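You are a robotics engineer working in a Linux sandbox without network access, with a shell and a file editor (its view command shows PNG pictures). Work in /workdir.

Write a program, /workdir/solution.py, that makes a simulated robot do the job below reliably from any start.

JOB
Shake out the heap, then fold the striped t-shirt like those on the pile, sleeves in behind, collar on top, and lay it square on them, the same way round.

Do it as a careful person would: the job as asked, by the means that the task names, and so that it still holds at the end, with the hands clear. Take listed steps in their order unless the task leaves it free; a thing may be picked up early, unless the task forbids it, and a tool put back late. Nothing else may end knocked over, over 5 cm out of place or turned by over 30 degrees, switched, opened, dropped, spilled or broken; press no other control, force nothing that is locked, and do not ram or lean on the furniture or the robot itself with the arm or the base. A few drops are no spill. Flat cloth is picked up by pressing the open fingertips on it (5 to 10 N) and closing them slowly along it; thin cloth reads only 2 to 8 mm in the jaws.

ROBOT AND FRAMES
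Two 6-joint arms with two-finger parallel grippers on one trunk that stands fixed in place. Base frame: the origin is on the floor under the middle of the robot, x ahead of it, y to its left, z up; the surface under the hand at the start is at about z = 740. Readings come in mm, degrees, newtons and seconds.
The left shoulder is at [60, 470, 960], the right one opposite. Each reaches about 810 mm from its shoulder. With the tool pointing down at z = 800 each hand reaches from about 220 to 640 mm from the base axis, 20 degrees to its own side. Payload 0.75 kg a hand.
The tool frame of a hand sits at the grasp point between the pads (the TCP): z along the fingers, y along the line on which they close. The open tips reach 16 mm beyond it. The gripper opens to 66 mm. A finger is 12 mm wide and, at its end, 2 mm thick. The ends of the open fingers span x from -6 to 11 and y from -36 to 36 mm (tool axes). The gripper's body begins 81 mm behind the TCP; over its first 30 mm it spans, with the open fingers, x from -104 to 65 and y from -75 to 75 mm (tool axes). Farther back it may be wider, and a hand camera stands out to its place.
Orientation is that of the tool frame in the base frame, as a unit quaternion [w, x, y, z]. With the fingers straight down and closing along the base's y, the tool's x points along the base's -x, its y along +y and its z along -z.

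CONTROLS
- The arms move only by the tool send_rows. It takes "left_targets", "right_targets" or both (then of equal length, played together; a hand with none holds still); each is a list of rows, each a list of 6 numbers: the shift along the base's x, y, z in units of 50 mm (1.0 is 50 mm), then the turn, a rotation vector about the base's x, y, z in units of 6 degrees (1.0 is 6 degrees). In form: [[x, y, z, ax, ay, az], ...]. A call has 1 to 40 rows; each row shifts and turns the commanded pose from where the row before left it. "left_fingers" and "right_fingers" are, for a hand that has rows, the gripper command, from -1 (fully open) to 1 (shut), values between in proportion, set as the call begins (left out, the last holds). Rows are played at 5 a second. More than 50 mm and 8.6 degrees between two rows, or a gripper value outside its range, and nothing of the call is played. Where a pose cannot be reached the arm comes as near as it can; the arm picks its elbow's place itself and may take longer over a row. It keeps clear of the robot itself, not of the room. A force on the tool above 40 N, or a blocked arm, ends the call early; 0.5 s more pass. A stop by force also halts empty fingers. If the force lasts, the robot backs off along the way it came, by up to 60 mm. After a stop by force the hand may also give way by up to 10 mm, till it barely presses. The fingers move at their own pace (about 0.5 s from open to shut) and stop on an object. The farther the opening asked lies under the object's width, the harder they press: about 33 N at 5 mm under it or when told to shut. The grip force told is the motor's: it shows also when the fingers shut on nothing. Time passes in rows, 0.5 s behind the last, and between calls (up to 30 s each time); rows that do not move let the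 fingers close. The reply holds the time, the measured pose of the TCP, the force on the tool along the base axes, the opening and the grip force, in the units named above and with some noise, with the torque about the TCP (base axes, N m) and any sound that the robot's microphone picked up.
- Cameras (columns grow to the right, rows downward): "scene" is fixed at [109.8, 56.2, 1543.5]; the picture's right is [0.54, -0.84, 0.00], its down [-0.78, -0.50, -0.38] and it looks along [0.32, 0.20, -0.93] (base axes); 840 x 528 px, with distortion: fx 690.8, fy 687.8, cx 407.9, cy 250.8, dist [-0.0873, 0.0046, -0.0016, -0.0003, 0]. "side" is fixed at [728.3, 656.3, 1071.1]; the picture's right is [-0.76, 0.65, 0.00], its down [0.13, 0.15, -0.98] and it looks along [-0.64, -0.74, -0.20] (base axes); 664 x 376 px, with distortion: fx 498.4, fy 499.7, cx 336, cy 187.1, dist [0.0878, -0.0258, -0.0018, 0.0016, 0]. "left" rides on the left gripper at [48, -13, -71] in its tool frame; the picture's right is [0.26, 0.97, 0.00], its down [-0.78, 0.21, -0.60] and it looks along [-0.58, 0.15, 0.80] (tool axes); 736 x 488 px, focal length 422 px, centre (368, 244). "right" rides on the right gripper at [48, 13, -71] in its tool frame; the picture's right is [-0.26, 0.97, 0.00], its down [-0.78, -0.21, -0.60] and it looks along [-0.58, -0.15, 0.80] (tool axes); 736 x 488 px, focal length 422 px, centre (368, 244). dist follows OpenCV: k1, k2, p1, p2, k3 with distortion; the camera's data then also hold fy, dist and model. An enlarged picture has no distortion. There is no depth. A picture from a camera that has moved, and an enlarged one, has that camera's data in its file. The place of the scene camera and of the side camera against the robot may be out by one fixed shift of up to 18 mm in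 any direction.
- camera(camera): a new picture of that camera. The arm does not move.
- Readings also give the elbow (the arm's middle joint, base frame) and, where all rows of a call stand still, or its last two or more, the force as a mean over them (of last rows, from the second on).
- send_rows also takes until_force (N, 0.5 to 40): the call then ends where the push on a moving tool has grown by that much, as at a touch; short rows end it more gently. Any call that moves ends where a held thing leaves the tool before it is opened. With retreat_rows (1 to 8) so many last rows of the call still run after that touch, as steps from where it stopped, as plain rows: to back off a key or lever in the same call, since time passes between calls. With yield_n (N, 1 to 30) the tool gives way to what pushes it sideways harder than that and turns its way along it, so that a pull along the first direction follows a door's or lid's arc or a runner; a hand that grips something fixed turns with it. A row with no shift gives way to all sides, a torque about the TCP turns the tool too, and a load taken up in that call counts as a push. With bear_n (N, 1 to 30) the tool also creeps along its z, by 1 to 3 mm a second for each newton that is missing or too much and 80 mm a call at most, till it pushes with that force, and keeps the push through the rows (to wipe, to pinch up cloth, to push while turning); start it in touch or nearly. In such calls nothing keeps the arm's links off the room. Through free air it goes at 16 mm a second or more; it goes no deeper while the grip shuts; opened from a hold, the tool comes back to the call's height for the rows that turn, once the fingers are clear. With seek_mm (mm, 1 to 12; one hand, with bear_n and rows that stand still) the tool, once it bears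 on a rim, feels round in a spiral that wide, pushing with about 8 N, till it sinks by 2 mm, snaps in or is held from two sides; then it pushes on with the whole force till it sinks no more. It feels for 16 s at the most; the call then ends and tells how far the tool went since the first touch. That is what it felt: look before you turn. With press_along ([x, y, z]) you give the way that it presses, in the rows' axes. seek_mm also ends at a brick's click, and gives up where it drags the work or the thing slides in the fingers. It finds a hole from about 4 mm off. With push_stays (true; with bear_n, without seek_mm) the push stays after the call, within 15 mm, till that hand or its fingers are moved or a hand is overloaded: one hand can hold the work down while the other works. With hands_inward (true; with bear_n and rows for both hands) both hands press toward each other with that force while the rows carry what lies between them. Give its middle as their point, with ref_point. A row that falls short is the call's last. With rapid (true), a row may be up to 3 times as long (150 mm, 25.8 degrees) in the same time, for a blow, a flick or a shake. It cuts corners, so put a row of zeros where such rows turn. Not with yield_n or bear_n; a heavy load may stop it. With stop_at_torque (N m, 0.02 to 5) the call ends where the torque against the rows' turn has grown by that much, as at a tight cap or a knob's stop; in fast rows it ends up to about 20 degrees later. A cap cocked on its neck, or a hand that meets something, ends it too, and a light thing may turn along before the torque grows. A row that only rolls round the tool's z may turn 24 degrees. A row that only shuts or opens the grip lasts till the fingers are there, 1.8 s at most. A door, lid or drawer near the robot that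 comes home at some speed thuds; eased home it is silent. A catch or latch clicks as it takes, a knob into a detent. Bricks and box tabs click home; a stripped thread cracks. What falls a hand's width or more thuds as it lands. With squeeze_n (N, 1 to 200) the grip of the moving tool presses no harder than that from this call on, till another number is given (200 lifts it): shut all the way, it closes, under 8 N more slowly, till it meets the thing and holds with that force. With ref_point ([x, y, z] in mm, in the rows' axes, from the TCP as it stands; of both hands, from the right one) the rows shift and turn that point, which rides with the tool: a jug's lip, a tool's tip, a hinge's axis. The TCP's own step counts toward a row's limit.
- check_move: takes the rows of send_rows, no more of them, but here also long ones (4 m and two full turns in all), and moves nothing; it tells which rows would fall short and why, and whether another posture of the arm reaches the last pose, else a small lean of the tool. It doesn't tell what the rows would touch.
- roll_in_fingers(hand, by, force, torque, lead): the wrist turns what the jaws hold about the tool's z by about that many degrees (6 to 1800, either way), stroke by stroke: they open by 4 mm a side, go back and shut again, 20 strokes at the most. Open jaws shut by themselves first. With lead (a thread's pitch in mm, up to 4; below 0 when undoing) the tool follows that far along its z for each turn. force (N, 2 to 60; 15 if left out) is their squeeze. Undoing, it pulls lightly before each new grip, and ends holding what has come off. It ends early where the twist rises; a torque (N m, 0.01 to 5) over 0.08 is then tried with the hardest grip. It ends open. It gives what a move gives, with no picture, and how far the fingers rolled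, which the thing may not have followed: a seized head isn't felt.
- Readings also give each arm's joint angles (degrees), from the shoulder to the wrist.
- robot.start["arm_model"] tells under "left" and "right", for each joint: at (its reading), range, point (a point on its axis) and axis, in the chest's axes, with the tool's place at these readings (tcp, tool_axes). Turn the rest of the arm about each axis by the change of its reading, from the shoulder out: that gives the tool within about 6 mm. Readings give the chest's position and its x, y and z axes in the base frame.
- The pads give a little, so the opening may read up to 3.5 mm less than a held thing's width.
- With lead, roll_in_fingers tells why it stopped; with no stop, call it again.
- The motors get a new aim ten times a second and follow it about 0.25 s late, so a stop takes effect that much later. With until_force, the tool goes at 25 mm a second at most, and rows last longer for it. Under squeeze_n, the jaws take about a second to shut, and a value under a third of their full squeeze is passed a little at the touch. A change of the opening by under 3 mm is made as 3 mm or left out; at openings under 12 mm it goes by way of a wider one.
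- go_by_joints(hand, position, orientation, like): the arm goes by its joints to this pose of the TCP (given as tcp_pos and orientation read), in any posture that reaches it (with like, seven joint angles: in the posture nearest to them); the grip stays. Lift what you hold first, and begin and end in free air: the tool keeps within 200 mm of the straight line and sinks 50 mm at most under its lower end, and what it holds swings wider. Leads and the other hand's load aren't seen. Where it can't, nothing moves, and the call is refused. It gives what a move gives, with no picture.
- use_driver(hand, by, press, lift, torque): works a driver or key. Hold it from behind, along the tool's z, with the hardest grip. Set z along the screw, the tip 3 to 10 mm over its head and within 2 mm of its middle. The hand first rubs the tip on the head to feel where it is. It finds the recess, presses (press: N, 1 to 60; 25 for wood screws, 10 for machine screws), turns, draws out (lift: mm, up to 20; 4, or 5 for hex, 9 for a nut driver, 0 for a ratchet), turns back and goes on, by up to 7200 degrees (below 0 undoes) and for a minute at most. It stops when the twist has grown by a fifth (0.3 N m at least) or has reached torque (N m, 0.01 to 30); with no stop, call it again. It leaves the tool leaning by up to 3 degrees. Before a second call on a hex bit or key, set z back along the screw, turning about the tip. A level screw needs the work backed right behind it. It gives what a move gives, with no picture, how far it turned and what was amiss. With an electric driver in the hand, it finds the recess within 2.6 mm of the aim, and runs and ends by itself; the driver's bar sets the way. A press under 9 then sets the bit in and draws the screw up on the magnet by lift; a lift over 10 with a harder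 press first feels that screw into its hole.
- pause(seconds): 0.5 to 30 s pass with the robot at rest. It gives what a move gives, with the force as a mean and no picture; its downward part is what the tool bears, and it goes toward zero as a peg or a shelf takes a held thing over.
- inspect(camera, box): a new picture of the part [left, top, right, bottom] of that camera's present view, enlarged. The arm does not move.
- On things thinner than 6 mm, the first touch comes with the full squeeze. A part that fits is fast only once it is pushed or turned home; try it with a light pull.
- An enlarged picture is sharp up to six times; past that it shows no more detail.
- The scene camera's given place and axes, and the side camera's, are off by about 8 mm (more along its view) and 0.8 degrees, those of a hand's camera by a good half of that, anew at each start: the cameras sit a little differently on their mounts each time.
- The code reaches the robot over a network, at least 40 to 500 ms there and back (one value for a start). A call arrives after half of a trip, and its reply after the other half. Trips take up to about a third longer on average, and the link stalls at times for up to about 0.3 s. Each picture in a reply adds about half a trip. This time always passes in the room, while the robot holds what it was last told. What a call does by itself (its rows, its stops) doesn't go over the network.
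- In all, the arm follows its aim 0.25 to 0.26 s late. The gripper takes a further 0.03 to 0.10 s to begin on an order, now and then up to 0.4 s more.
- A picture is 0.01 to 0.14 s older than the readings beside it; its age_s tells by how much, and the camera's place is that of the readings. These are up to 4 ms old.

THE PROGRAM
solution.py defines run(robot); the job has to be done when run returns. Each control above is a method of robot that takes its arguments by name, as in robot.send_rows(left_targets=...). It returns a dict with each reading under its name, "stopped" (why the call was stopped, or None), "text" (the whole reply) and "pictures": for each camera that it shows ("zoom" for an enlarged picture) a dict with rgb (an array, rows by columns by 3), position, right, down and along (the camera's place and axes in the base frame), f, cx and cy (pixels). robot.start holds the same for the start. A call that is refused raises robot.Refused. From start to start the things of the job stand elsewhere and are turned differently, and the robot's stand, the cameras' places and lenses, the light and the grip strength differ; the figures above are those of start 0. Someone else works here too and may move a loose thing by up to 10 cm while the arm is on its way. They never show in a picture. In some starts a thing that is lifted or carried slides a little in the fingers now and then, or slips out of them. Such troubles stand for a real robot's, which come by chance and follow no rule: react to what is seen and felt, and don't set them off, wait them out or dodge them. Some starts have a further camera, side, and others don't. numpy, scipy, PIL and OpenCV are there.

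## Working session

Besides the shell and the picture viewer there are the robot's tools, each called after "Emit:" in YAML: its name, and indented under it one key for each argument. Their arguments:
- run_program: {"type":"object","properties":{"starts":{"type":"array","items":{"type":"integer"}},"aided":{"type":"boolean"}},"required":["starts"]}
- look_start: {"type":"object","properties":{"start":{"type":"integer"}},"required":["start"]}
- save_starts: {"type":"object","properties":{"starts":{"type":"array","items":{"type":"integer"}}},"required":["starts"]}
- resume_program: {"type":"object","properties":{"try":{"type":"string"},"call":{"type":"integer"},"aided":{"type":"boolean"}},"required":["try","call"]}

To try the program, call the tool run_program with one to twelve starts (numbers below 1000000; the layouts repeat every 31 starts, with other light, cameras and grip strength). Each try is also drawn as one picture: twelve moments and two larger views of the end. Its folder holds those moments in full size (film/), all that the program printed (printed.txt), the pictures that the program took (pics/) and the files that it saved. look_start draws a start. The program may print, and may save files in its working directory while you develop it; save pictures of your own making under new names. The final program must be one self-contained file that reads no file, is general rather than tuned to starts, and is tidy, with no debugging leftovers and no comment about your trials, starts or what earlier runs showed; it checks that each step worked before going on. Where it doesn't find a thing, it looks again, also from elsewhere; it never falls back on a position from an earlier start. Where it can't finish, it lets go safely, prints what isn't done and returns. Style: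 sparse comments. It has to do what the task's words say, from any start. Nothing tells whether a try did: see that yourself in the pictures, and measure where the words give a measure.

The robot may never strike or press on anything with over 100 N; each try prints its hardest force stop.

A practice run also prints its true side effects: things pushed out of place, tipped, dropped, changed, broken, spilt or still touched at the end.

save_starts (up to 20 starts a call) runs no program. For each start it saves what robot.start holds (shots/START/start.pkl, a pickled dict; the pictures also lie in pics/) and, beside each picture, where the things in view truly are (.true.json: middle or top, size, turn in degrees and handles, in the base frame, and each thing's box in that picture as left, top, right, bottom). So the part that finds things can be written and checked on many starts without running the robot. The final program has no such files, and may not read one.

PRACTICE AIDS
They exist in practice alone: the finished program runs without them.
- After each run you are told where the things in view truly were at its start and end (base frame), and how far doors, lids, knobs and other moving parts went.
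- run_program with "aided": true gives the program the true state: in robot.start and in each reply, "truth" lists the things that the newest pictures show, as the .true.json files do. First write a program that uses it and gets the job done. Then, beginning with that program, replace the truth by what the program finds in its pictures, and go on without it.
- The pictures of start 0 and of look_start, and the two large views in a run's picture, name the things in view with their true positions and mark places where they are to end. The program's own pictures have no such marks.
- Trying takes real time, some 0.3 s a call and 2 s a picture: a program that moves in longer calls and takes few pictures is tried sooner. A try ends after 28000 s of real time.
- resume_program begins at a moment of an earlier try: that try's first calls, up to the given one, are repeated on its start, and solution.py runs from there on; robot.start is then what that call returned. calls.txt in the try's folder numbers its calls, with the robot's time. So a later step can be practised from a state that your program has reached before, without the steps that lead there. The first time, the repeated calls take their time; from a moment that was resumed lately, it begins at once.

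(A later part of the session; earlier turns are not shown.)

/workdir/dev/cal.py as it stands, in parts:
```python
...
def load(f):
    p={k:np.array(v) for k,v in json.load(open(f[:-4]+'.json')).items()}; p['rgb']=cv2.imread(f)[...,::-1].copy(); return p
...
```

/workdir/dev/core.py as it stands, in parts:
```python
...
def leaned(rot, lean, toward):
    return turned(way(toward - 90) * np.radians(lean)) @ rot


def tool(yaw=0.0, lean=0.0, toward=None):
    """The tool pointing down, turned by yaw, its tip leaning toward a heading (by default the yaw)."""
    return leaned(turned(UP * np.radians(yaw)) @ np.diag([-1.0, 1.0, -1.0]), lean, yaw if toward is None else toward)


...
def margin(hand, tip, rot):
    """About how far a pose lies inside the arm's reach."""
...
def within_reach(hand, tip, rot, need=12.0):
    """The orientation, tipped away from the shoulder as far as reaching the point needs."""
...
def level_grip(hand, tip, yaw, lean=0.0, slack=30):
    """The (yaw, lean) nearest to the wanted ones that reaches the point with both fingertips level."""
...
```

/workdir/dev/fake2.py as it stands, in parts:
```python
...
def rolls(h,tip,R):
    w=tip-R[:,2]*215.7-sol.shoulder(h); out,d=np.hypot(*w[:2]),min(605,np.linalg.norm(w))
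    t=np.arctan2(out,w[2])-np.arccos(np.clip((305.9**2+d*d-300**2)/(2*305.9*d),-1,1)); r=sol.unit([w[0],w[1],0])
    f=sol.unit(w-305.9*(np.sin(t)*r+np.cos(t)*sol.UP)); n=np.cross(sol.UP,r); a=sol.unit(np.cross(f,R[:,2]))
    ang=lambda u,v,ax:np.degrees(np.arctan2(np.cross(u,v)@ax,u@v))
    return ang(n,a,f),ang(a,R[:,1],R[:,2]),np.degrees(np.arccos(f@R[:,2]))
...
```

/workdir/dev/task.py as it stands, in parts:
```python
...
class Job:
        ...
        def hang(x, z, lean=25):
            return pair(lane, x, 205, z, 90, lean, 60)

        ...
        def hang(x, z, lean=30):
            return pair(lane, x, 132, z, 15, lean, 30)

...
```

View /workdir/view/m.jpg

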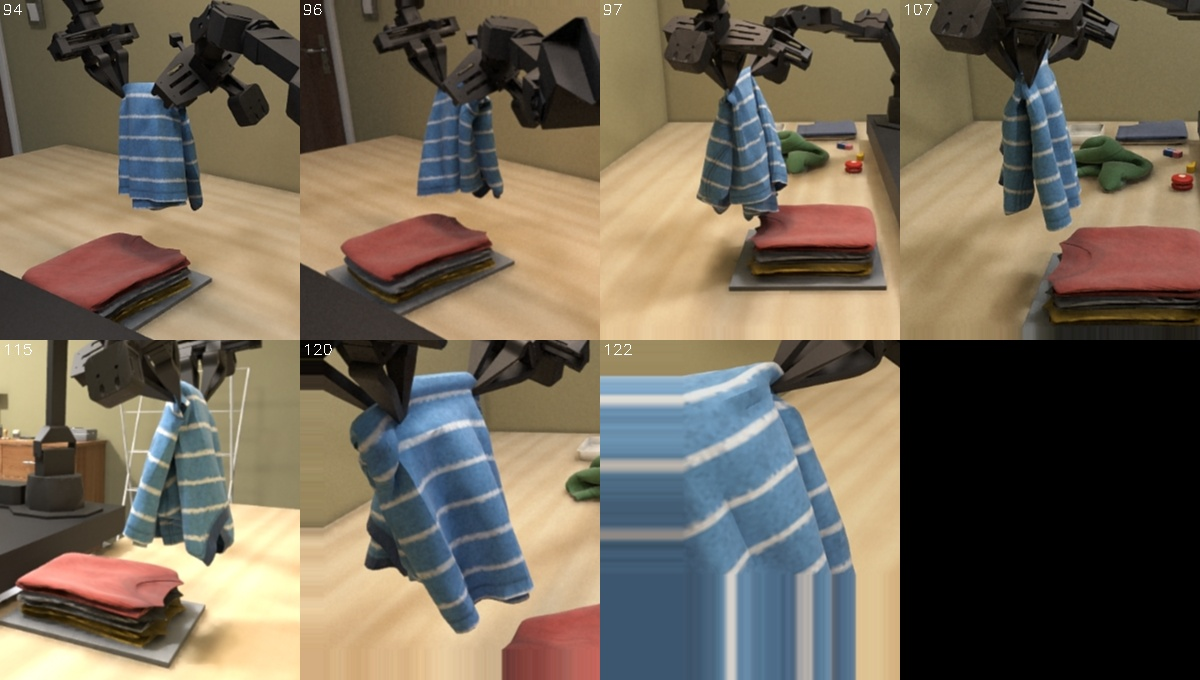

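```bash
cd /workdir
for s in 104 116 108; do echo == $s; sed -n '/^first/,$p' runs/018_start$s/log.txt | grep -v "^    hem" | cut -c1-250 | head -32; done; grep -E "pile|push|TROUB" runs/018_start120/log.txt runs/018_start100/log.txt | cut -d: -f2- | cut -c1-170
```

```text
== 104
first t=29.9 real=266 l:[ 332.  559. 1072.] e[ 2. -1. -8.] F[ 2. -0. -8.] w50.0 r:[ 334. -560. 1082.] e[4. 0. 2.] F[ 2. -1. -9.] w50.0
  corners {'left': array([261., 229., 740.]), 'right': array([263., -70., 740.])} 102240.0 (np.float64(-148.0), np.float64(524.0))
first t=31.1 real=269 l:[ 332.  559. 1074.] e[ 2. -1. -6.] F[ 0.  0. -8.] w50.0 r:[ 333. -560. 1083.] e[ 3. -0.  3.] F[ 1.  1. -7.] w50.0
  corners {'left': array([261., 229., 740.]), 'right': array([263., -70., 740.])} 102232.0 (np.float64(-148.0), np.float64(524.0))
  peek left [261. 229. 740.] [-6. -2.  0.] True
  peek right [263. -70. 740.] [-7.  7.  0.] True
  shift [-6.  3.]
  grips {'left': (array([267., 206., 740.]), (0.3083418815025567, 0)), 'right': (array([269., -42., 740.]), (0.3083418815025567, 0))}
press t=37.4 real=282 l:[264. 207. 741.] e[-3.  1.  8.] F[-6.  7. 16.] w39.2 r:[265. -47. 744.] e[-3. -5. 11.] F[ -6. -15.   8.] w40.0
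shut t=43.0 real=342 l:[266. 205. 741.] e[-1. -2.  8.] F[-2.  2. 16.] w3.7 r:[268. -44. 744.] e[-1. -2. 11.] F[-5. -9.  4.] w4.1
laid t=56.9 real=450 l:[240. 146. 767.] e[ 0. -1.  5.] F[-4.  6.  2.] w3.7 r:[ 240. -118.  774.] e[-0. -1. 12.] F[-5. -8.  2.] w4.1
  outline (644,-11 @-3.3) hem 224.0 last 614.0 [156. 158. 159. 204. 162.] [ -78. -161. -156. -197. -191.]
second t=62.3 real=468 l:[ 328.  558. 1080.] e[-2. -2. -0.] F[-9. -3. -8.] w34.8 r:[ 329. -557. 1088.] e[-1.  3.  8.] F[ -8.   2. -10.] w35.1
TROUBLE spread the shirt does not lie flat
first t=70.5 real=477 l:[ 329.  560. 1079.] e[-1. -0. -1.] F[-3.  0.  0.] w44.8 r:[ 330. -560. 1078.] e[ 0. -0. -2.] F[ 4. -2.  6.] w45.1
  corners {'left': array([227., 163., 740.]), 'right': array([ 314., -132.,  740.])} 130456.0 (np.float64(-156.0), np.float64(526.0))
  peek left [227. 163. 740.] [-3. -4.  0.] True
  peek right [ 314. -132.  740.] [-47.   0.   0.] False
TROUBLE spread the shirt is not where it was seen
first t=87.5 real=497 l:[ 329.  560. 1077.] e[-1. -0. -3.] F[-6. -0. -4.] w44.8 r:[ 328. -560. 1076.] e[-2.  0. -4.] F[-10.   4.  -8.] w45.1
  corners {'left': array([227., 163., 740.]), 'right': array([ 314., -132.,  740.])} 130436.0 (np.float64(-156.0), np.float64(526.0))
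  peek left [227. 163. 740.] [-2. -4.  0.] True
  peek right [ 314. -132.  740.] [-48.  -0.   0.] False
TROUBLE spread the shirt is not where it was seen
end t=103.5 real=515 l:[ 329.  559. 1077.] e[-1. -1. -3.] F[-7. -3. -6.] w44.8 r:[ 328. -559. 1076.] e[-2.  1. -4.] F[-10.   4. -10.] w45.1
== 116
first t=42.3 real=401 l:[ 333.  559. 1073.] e[ 3. -1. -7.] F[ 1. -1. -8.] w49.9 r:[ 332. -556. 1081.] e[2. 4. 1.] F[ 1. -0. -9.] w49.9
  corners {'left': array([246., 154., 740.]), 'right': array([ 205., -137.,  740.])} 94844.0 (np.float64(-190.0), np.float64(420.0))
first t=43.6 real=404 l:[ 333.  560. 1075.] e[ 3. -0. -5.] F[ 1. -0. -8.] w49.9 r:[ 331. -558. 1082.] e[1. 2. 2.] F[ 1.  0. -8.] w49.9
  corners {'left': array([246., 154., 740.]), 'right': array([ 205., -137.,  740.])} 94852.0 (np.float64(-190.0), np.float64(420.0))
!! t=47.6 real=408 l:[225. 156. 798.] e[1. 2. 8.] F[ 2. -3.  6.] w66.0 r:[ 185. -137.  839.] e[ 2.  1. 49.] F[2. 3. 6.] w66.0
    ["right hand out of reach, approached as far as the arm can: row 15 (row 15: the arm would meet the robot's body; short by 33.0 mm and 0.0 degrees)"]
TROUBLE spread a move was cut short (out of reach)
first t=60.2 real=424 l:[ 329.  559. 1077.] e[-1. -1. -3.] F[-8. -3. -6.] w44.9 r:[ 328. -560. 1076.] e[-2. -0. -4.] F[-10.   2.  -9.] w44.9
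  corners {'left': array([246., 154., 740.]), 'right': array([ 205., -137.,  740.])} 94848.0 (np.float64(-190.0), np.float64(420.0))
!! t=64.1 real=427 l:[224. 156. 825.] e[ 1.  2. 35.] F[ 2. -2.  6.] w66.0 r:[ 185. -139.  839.] e[ 2. -2. 49.] F[3. 3. 6.] w66.0
    ["right hand out of reach, approached as far as the arm can: row 14 (row 14: the arm would meet the robot's body; short by 14.0 mm and 0.0 degrees)"]
TROUBLE spread a move was cut short (out of reach)
first t=76.7 real=443 l:[ 329.  559. 1077.] e[-1. -1. -3.] F[-8. -4. -6.] w44.9 r:[ 328. -559. 1076.] e[-2.  1. -4.] F[-10.   4.  -9.] w44.9
  corners {'left': array([246., 154., 740.]), 'right': array([ 205., -137.,  740.])} 94876.0 (np.float64(-190.0), np.float64(420.0))
!! t=80.5 real=447 l:[224. 156. 825.] e[-0.  2. 35.] F[ 2. -3.  6.] w66.0 r:[ 185. -138.  839.] e[ 1. -1. 49.] F[2. 3. 6.] w66.0
    ["right hand out of reach, approached as far as the arm can: row 14 (row 14: the arm would meet the robot's body; short by 14.0 mm and 0.0 degrees)"]
TROUBLE spread a move was cut short (out of reach)
end t=91.9 real=459 l:[ 329.  559. 1076.] e[-1. -1. -4.] F[-8. -4. -8.] w44.9 r:[ 328. -559. 1076.] e[-2.  1. -4.] F[-11.   3. -10.] w44.9
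== 108
first t=34.2 real=325 l:[ 332.  558. 1073.] e[ 2. -2. -7.] F[-0. -0. -8.] w50.2 r:[ 333. -559. 1082.] e[3. 1. 2.] F[ 0.  0. -8.] w49.9
  corners {'left': array([249., 245., 740.]), 'right': array([228., -54., 740.])} 105072.0 (np.float64(-150.0), np.float64(476.0))
first t=35.1 real=327 l:[ 331.  558. 1073.] e[ 1. -2. -7.] F[ 1. -1. -8.] w50.2 r:[ 333. -560. 1083.] e[3. 0. 3.] F[ 1.  1. -9.] w49.9
  corners {'left': array([249., 245., 740.]), 'right': array([228., -54., 740.])} 105096.0 (np.float64(-150.0), np.float64(476.0))
  peek left [249. 245. 740.] [4. 2. 0.] True
  peek right [228. -54. 740.] [12.  7.  0.] False
  shift [8. 4.]
  grips {'left': (array([264., 226., 740.]), (-2.6282708975623024, 0)), 'right': (array([252., -27., 740.]), (-2.6282708975623024, 0))}
press t=41.0 real=340 l:[262. 229. 741.] e[-1.  3.  8.] F[-8.  6. 21.] w40.1 r:[250. -33. 742.] e[-2. -6.  9.] F[ -5. -10.   6.] w39.8
shut t=46.5 real=409 l:[265. 226. 741.] e[1. 0. 8.] F[-1.  1. 16.] w4.7 r:[251. -31. 742.] e[-1. -4.  9.] F[-3. -6.  4.] w3.2
laid t=60.5 real=512 l:[240. 149. 764.] e[0. 2. 2.] F[-4.  7.  2.] w3.8 r:[ 241. -120.  772.] e[ 1. -3. 10.] F[ -4. -10.   2.] w3.2
  outline (654,18 @0.9) hem 228.0 last 626.0 [157. 158. 150. 191. 162.] [-159. -156. -150. -183. -148.]
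second t=65.6 real=528 l:[ 330.  558. 1080.] e[-0. -2. -0.] F[ -9.  -4. -10.] w34.7 r:[ 328. -560. 1089.] e[-2. -0.  9.] F[-8.  4. -9.] w35.3
  grips {'left': (array([612.,  85., 740.]), (-29.107067059943045, 32)), 'right': (array([272.,  88., 740.]), (5.892932940056955, 10))}
press t=71.9 real=542 l:[614.  84. 745.] e[ 2. -1. 12.] F[-7.  6. 12.] w32.0 r:[272.  84. 742.] e[ 0. -4.  9.] F[-2. -8.  5.] w33.1
shut t=77.5 real=589 l:[615.  85. 745.] e[ 3. -1. 12.] F[-11.   8.  11.] w4.0 r:[273.  84. 742.] e[ 1. -4.  9.] F[0. 2. 6.] w2.0
under t=81.7 real=623 l:[610.  77. 751.] e[-2. -0. -7.] F[ 8. -5.  0.] w3.8 r:[274.  77. 769.] e[ 2. -3. 11.] F[3. 6. 5.] w2.0
half t=88.1 real=647 l:[ 333.  556. 1072.] e[ 3. -4. -8.] F[-0. -0. -7.] w21.8 r:[ 329. -557. 1088.] e[-1.  3.  8.] F[-9.  3. -9.] w22.0
  wide 79.68022174028684
  grips {'left': (array([274., -64., 740.]), (0.8929329400569554, 0)), 'right': (array([614., -51., 740.]), (30.892932940056955, 32))}
press t=93.3 real=657 l:[275. -63. 740.] e[0. 1. 7.] F[ 0.  1. 12.] w33.8 r:[616. -51. 745.] e[ 2. -0. 12.] F[10.  7.  5.] w33.8
shut t=98.8 real=701 l:[275. -65. 740.] e[ 1. -1.  7.] F[  5. -12.  11.] w4.9 r:[616. -51. 745.] e[ 2. -0. 12.] F[8. 6. 6.] w2.0
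!! t=101.9 real=728 l:[270.  77. 862.] e[ -4. 133. 104.] F[  8. -15.  -3.] w2.2 r:[609.  81. 869.] e[ -5. 123. 111.] F[ -3. -13.  10.] w1.8
    ["right hand out of reach, approached as far as the arm can: row 10 (row 10: the arm can't take that pose from this posture; short by 5.0 mm and 6.0 degrees)"]
TROUBLE fold_side a move was cut short (out of reach)
!! t=106.8 real=759 l:[202.   0. 873.] e[ 82.   2. 102.] F[  6. -19.  -0.] w2.2 r:[545.   2. 882.] e[ 86.   0. 103.] F[11.  5. -1.] w1.8
    ['right hand out of reach, approached as far as the arm can: row 14 (row 14: joint 4 at its end (1 is at the shoulder); short by 12.0 mm and 1.0 degrees)']
!! t=115.7 real=841 l:[ 330.  560. 1080.] e[-0.  0. -0.] F[-2.  2.  4.] w44.8 r:[534. -24. 979.] e[ 204.  536. -101.] F[ 9. 12. -6.] w45.5
    ["right hand out of reach, approached as far as the arm can: row 1 (row 1: the arm can't take that pose from this posture; short by 7.0 mm and 1.0 degrees)"]
  grips {'left': (array([274., -64., 740.]), (0.8929329400569554, 0)), 'right': (array([614., -51., 740.]), (30.892932940056955, 32))}
!! t=116.5 real=851 l:[ 329.  523. 1060.] e[ 55. 587. 327.] F[12.  3.  6.] w33.8 r:[533. -25. 978.] e[-81.  26. 245.] F[ 7. 10. -7.] w33.5
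    ["right hand out of reach, approached as far as the arm can: row 1 (row 1: the arm can't take that pose from this posture; short by 7.0 mm and 2.0 degrees)"]
  pile 0.6 (395,443 @22.7) ([395.0, 439.0, 801.0], 25.0)
  pile 0.45 (376,449 @15.4) ([395.0, 439.0, 801.0], 25.0)
  push (376,449 @15.4) travel -51 turn -15 drift 0 offset 70 -> (383,399 @0.0)
pushed t=122.9 real=777 l:[449. 507. 744.] e[-4.  4.  4.] F[-10.   1.   6.] w65.9 r:[ 332. -561. 1081.] e[ 2. -1.  1.] F[ 4. -1. -1.] w21.8
  pile 0.6 (397,389 @8.4) ([396.0, 384.0, 801.0], 10.0)
  push (397,389 @8.4) travel -28 turn -8 drift 0 offset 70 -> (399,361 @0.0)
pushed t=135.6 real=794 l:[464. 469. 743.] e[-5.  3.  3.] F[-13.   2.   5.] w65.9 r:[ 332. -561. 1083.] e[ 2. -1.  3.] F[ 4. -1.  0.] w21.8
  pile 0.6 (400,347 @7.7) ([398.0, 347.0, 801.0], 5.0)
  push (400,347 @7.7) travel -159 turn -8 drift -52 offset 49 -> (359,185 @-0.0)
pushed t=149.8 real=817 l:[404. 297. 742.] e[-3.  8.  2.] F[-11.   8.   6.] w65.9 r:[ 332. -561. 1083.] e[ 2. -1.  3.] F[ 2. -0.  0.] w21.8
  pile 0.6 (379,183 @4.8) None
  push (379,183 @4.8) travel 44 turn -2 drift -15 offset 25 -> (361,226 @2.4)
pushed t=164.5 real=867 l:[391. 118. 743.] e[ 0. -5.  3.] F[ 11. -17.   8.] w65.9 r:[ 331. -561. 1084.] e[ 1. -1.  4.] F[ 2. -0. -0.] w21.8
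  pile 0.6 (358,237 @11.3) ([355.0, 239.0, 801.0], 8.0)
  push (358,237 @11.3) travel -52 turn -11 drift -13 offset 78 -> (350,184 @0.0)
pushed t=178.0 real=909 l:[427. 296. 741.] e[-1.  8.  1.] F[-12.   9.   8.] w65.9 r:[ 331. -561. 1084.] e[ 1. -1.  4.] F[ 3. -0. -0.] w21.8
  pile 0.6 (359,177 @-0.7) None
  push (359,177 @-0.7) travel 219 turn 0 drift 22 offset -11 -> (383,396 @-0.7)
pushed t=222.2 real=1217 l:[370. 281. 741.] e[ -1. -11.   1.] F[  7. -18.   8.] w65.8 r:[ 332. -558. 1083.] e[2. 2. 3.] F[-4.  2. -3.] w26.1
  push (383,396 @-0.7) travel 53 turn 16 drift 0 offset 70 -> (376,449 @15.4)
pushed t=233.8 real=1249 l:[472. 353. 741.] e[  1. -13.   1.] F[ 13. -14.   8.] w65.9 r:[ 332. -558. 1083.] e[2. 2. 3.] F[-2.  0. -2.] w26.1
  pile 0.6 (371,458 @15.4) ([344.0, 442.0, 801.0], 29.0)
  pile 0.6 (379,256 @4.3) ([373.0, 262.0, 801.0], 0.0)
  pile 0.45 (358,295 @-4.5) ([373.0, 262.0, 801.0], 0.0)
  push (358,295 @-4.5) travel 90 turn 4 drift -4 offset 16 -> (358,385 @0.0)
pushed t=17.0 real=27 l:[368. 282. 741.] e[-6.  2.  1.] F[ 9. -8. -6.] w66.0 r:[ 331. -558. 1085.] e[1. 2. 5.] F[-4.  3. -3.] w66.0
  pile 0.6 None ([372.0, 401.0, 801.0], 6.0)
  pile 0.4 (359,450 @5.0) ([372.0, 401.0, 801.0], 6.0)
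  pile 0.45 (371,439 @3.3) ([372.0, 401.0, 801.0], 6.0)
  push (371,439 @3.3) travel -54 turn -3 drift -15 offset 45 -> (358,385 @-0.0)
pushed t=35.7 real=56 l:[400. 492. 742.] e[-3.  3.  2.] F[ 5.  2. -4.] w66.0 r:[ 331. -558. 1085.] e[1. 2. 5.] F[-2.  1. -0.] w66.0
  pile 0.6 None ([366.0, 378.0, 801.0], 2.0)
  pile 0.4 (354,429 @1.4) ([366.0, 378.0, 801.0], 2.0)
  pile 0.45 (334,418 @-1.2) ([366.0, 378.0, 801.0], 2.0)
  push (334,418 @-1.2) travel -32 turn 1 drift 11 offset -46 -> (345,385 @0.0)
pushed t=54.5 real=82 l:[296. 491. 744.] e[-3.  2.  4.] F[  8.   1. -10.] w66.0 r:[ 331. -558. 1085.] e[1. 2. 5.] F[-1. -0. -1.] w66.0
  pile 0.6 None ([366.0, 378.0, 801.0], 2.0)
  pile 0.4 (354,428 @1.7) ([366.0, 378.0, 801.0], 2.0)
  pile 0.45 (334,418 @-1.1) ([366.0, 378.0, 801.0], 2.0)
  push (334,418 @-1.1) travel -32 turn 1 drift 11 offset -46 -> (344,385 @0.0)
pushed t=73.3 real=109 l:[295. 492. 743.] e[-3.  2.  3.] F[ 9.  1. -6.] w66.0 r:[ 332. -558. 1085.] e[2. 2. 5.] F[-1.  1. -0.] w66.0
  pile 0.6 None ([366.0, 378.0, 801.0], 2.0)
  pile 0.4 (354,429 @1.7) ([366.0, 378.0, 801.0], 2.0)
  pile 0.45 (334,418 @-1.4) ([366.0, 378.0, 801.0], 2.0)
  push (334,418 @-1.4) travel -33 turn 1 drift 11 offset -48 -> (344,385 @-0.0)
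pushed t=92.0 real=134 l:[296. 493. 742.] e[-1.  3.  2.] F[ 7.  3. -2.] w66.0 r:[ 332. -558. 1084.] e[2. 2. 4.] F[-2.  0. -1.] w66.0
  pile 0.6 None ([366.0, 378.0, 801.0], 2.0)
  pile 0.4 (354,429 @1.7) ([366.0, 378.0, 801.0], 2.0)
  pile 0.45 (335,417 @-1.0) ([366.0, 378.0, 801.0], 2.0)
  push (335,417 @-1.0) travel -32 turn 1 drift 10 offset -45 -> (346,385 @0.0)
pushed t=110.8 real=160 l:[298. 491. 742.] e[-2.  1.  2.] F[ 2.  1. -6.] w66.0 r:[ 332. -558. 1084.] e[2. 2. 4.] F[-0.  0.  0.] w66.0
  pile 0.6 None ([366.0, 378.0, 801.0], 2.0)
  pile 0.4 (354,428 @1.6) ([366.0, 378.0, 801.0], 2.0)
  pile 0.45 (335,417 @-1.0) ([366.0, 378.0, 801.0], 2.0)
TROUBLE make_room the pile's board does not go where it is pushed
  pile 0.6 None ([366.0, 378.0, 801.0], 2.0)
  pile 0.4 (353,430 @2.2) ([366.0, 378.0, 801.0], 2.0)
  pile 0.45 (334,417 @-1.0) ([366.0, 378.0, 801.0], 2.0)
  push (334,417 @-1.0) travel -215 turn 1 drift 2 offset -2 -> (334,202 @0.0)
TROUBLE fetch_pile a move was cut short (stopped in row 13 (left hand): the force on the tool passed its limit at 40 N (the readings are from after the stop); the command
  pile 0.6 (372,328 @2.7) ([372.0, 324.0, 801.0], 5.0)
  push (372,328 @2.7) travel -125 turn -3 drift -25 offset 28 -> (350,202 @0.0)
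pushed t=264.8 real=897 l:[379. 318. 740.] e[ 1. 12.  0.] F[-9. 11.  6.] w66.0 r:[ 331. -560. 1072.] e[ 1. -0. -8.] F[ 4. -2. -1.] w44.9
  pile 0.6 (356,195 @7.1) None
  push (356,195 @7.1) travel 38 turn -12 drift 0 offset -70 -> (355,234 @-4.5)
pushed t=305.2 real=1136 l:[274. 125. 739.] e[ -3. -10.  -1.] F[  6. -18.   4.] w65.6 r:[ 330. -557. 1078.] e[-0.  3. -2.] F[-4.  2. -2.] w25.5
  push (355,234 @-4.5) travel 61 turn 0 drift -2 offset 3 -> (358,295 @-4.5)
pushed t=316.6 real=1173 l:[348. 179. 740.] e[ -5. -12.   0.] F[  9. -17.   4.] w65.3 r:[ 330. -557. 1078.] e[ 0.  3. -2.] F[-2.  1. -1.] w25.5
  pile 0.6 (337,290 @-4.5) ([332.0, 295.0, 801.0], -2.0)
```

```bash
cd /workdir && python3 - <<'E'
import pickle,numpy as np,sys,os
s=pickle.load(open('shots/0/start.pkl','rb'))
for j in s['arm_model']['right']['joints'] if 'joints' in s['arm_model']['right'] else s['arm_model']['right'].items(): print(j)
os.chdir('/tmp'); src=open('/workdir/dev/fake2.py').read().split('def poly')[0]; exec(src)
for far in (590,614):
  grip=sol.level_grip('right',np.array([far,-51,740.]),0.9); print(far,grip)
  L=sol.tool(*grip); lo=sol.leaned(sol.tool(grip[0],min(grip[1],0)),22,90)
  for inw,up,R in ((0,0,L),(60,70,L),(110,110,L),(145,140,L),(125,105,lo),(55,42,lo),(8,18,lo)):
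    tip=np.array([far,-51+inw,740.+up]); Rr=sol.within_reach('right',tip,R); print(tip,'m',round(sol.margin('right',tip,Rr)),'lean',round(np.degrees(np.arccos(-Rr[2,2]))),np.round(rolls('right',tip,Rr)))
E
cd /workdir; ls runs/018_start112/pics runs/018_start100/pics | head -40; python3 - <<'E'
import cv2,glob,numpy as np
a=sorted(glob.glob('/workdir/runs/018_start112/pics/*_left.png'))[1]
b=sorted(glob.glob('/workdir/runs/018_start100/pics/*_left.png'))
c=sorted(glob.glob('/workdir/runs/018_start120/pics/*_left.png'))[-1]
ims=[cv2.resize(cv2.imread(f),(460,305)) for f in (a,b[1],b[2],b[4],b[5],c)]
cv2.imwrite('/workdir/view/m.jpg',np.vstack([np.hstack(ims[:3]),np.hstack(ims[3:])]))
E
```

```text
('at', [64.0, 40.76, 0.0, 32.03, 0.03, 107.99, 63.86])
('range', [[-175.0, 175.0], [-104.0, 70.0], [0.0, 0.0], [2.0, 178.0], [-175.0, 175.0], [-105.0, 126.0], [-175.0, 175.0]])
('point', [[60.0, -470.0, -48.1], [60.0, -470.0, 0.0], [60.0, -470.0, 0.0], [165.7, -253.4, 188.3], [249.4, -81.7, 247.5], [291.3, 4.1, 277.1], [290.6, 2.9, 172.3]])
('axis', [[0.0, 0.0, 1.0], [-0.8988, 0.4384, 0.0], [0.0, 0.0, 0.0], [-0.8988, 0.4384, 0.0], [0.4188, 0.8585, 0.2958], [-0.8988, 0.4383, 0.0005], [-0.0065, -0.0121, -0.9999]])
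('slides', [False, False, False, False, False, False, False])
('tcp', [290.1, 1.7, 77.4])
('tool_axes', [[-1.0, -0.0017, 0.0057], [-0.0017, 0.9999, -0.0121], [-0.0057, -0.0121, -0.9999]])
590 (30.9, 32)
[590. -51. 740.] m 18 lean 32 [-9. 15. 33.]
[590.   9. 810.] m 14 lean 36 [-10.  18.  44.]
[590.  59. 850.] m 12 lean 48 [-12.  22.  34.]
[590.  94. 880.] m 12 lean 59 [-15.  25.  23.]
[590.  74. 845.] m 13 lean 54 [25.  1. 25.]
[590.   4. 782.] m 13 lean 40 [24. -4. 37.]
[590. -43. 758.] m 13 lean 33 [24. -8. 44.]
614 (30.9, 32)
[614. -51. 740.] m 13 lean 36 [-7. 12. 29.]
[614.   9. 810.] m 13 lean 43 [-9. 17. 34.]
[614.  59. 850.] m 13 lean 56 [-14.  22.  21.]
[614.  94. 880.] m 5 lean 84 [-180. -171.   17.]
[614.  74. 845.] m 5 lean 82 [ 180. -154.   20.]
[614.   4. 782.] m 13 lean 48 [ 30. -11.  24.]
[614. -43. 758.] m 12 lean 39 [ 27. -11.  34.]
runs/018_start100/pics:
000_left.json
000_left.png
000_right.json
000_right.png
000_scene.json
000_scene.png
000_side.json
000_side.png
002_scene.json
002_scene.png
004_scene.json
004_scene.png
006_left.json
006_left.png
014_scene.json
014_scene.png
016_left.json
016_left.png
018_left.json
018_left.png
026_scene.json
026_scene.png
028_left.json
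028_left.png
030_left.json
030_left.png
038_scene.json
038_scene.png
040_left.json
040_left.png
042_left.json
042_left.png
050_scene.json
050_scene.png
052_left.json
052_left.png
054_left.json
054_left.png
062_scene.json
```

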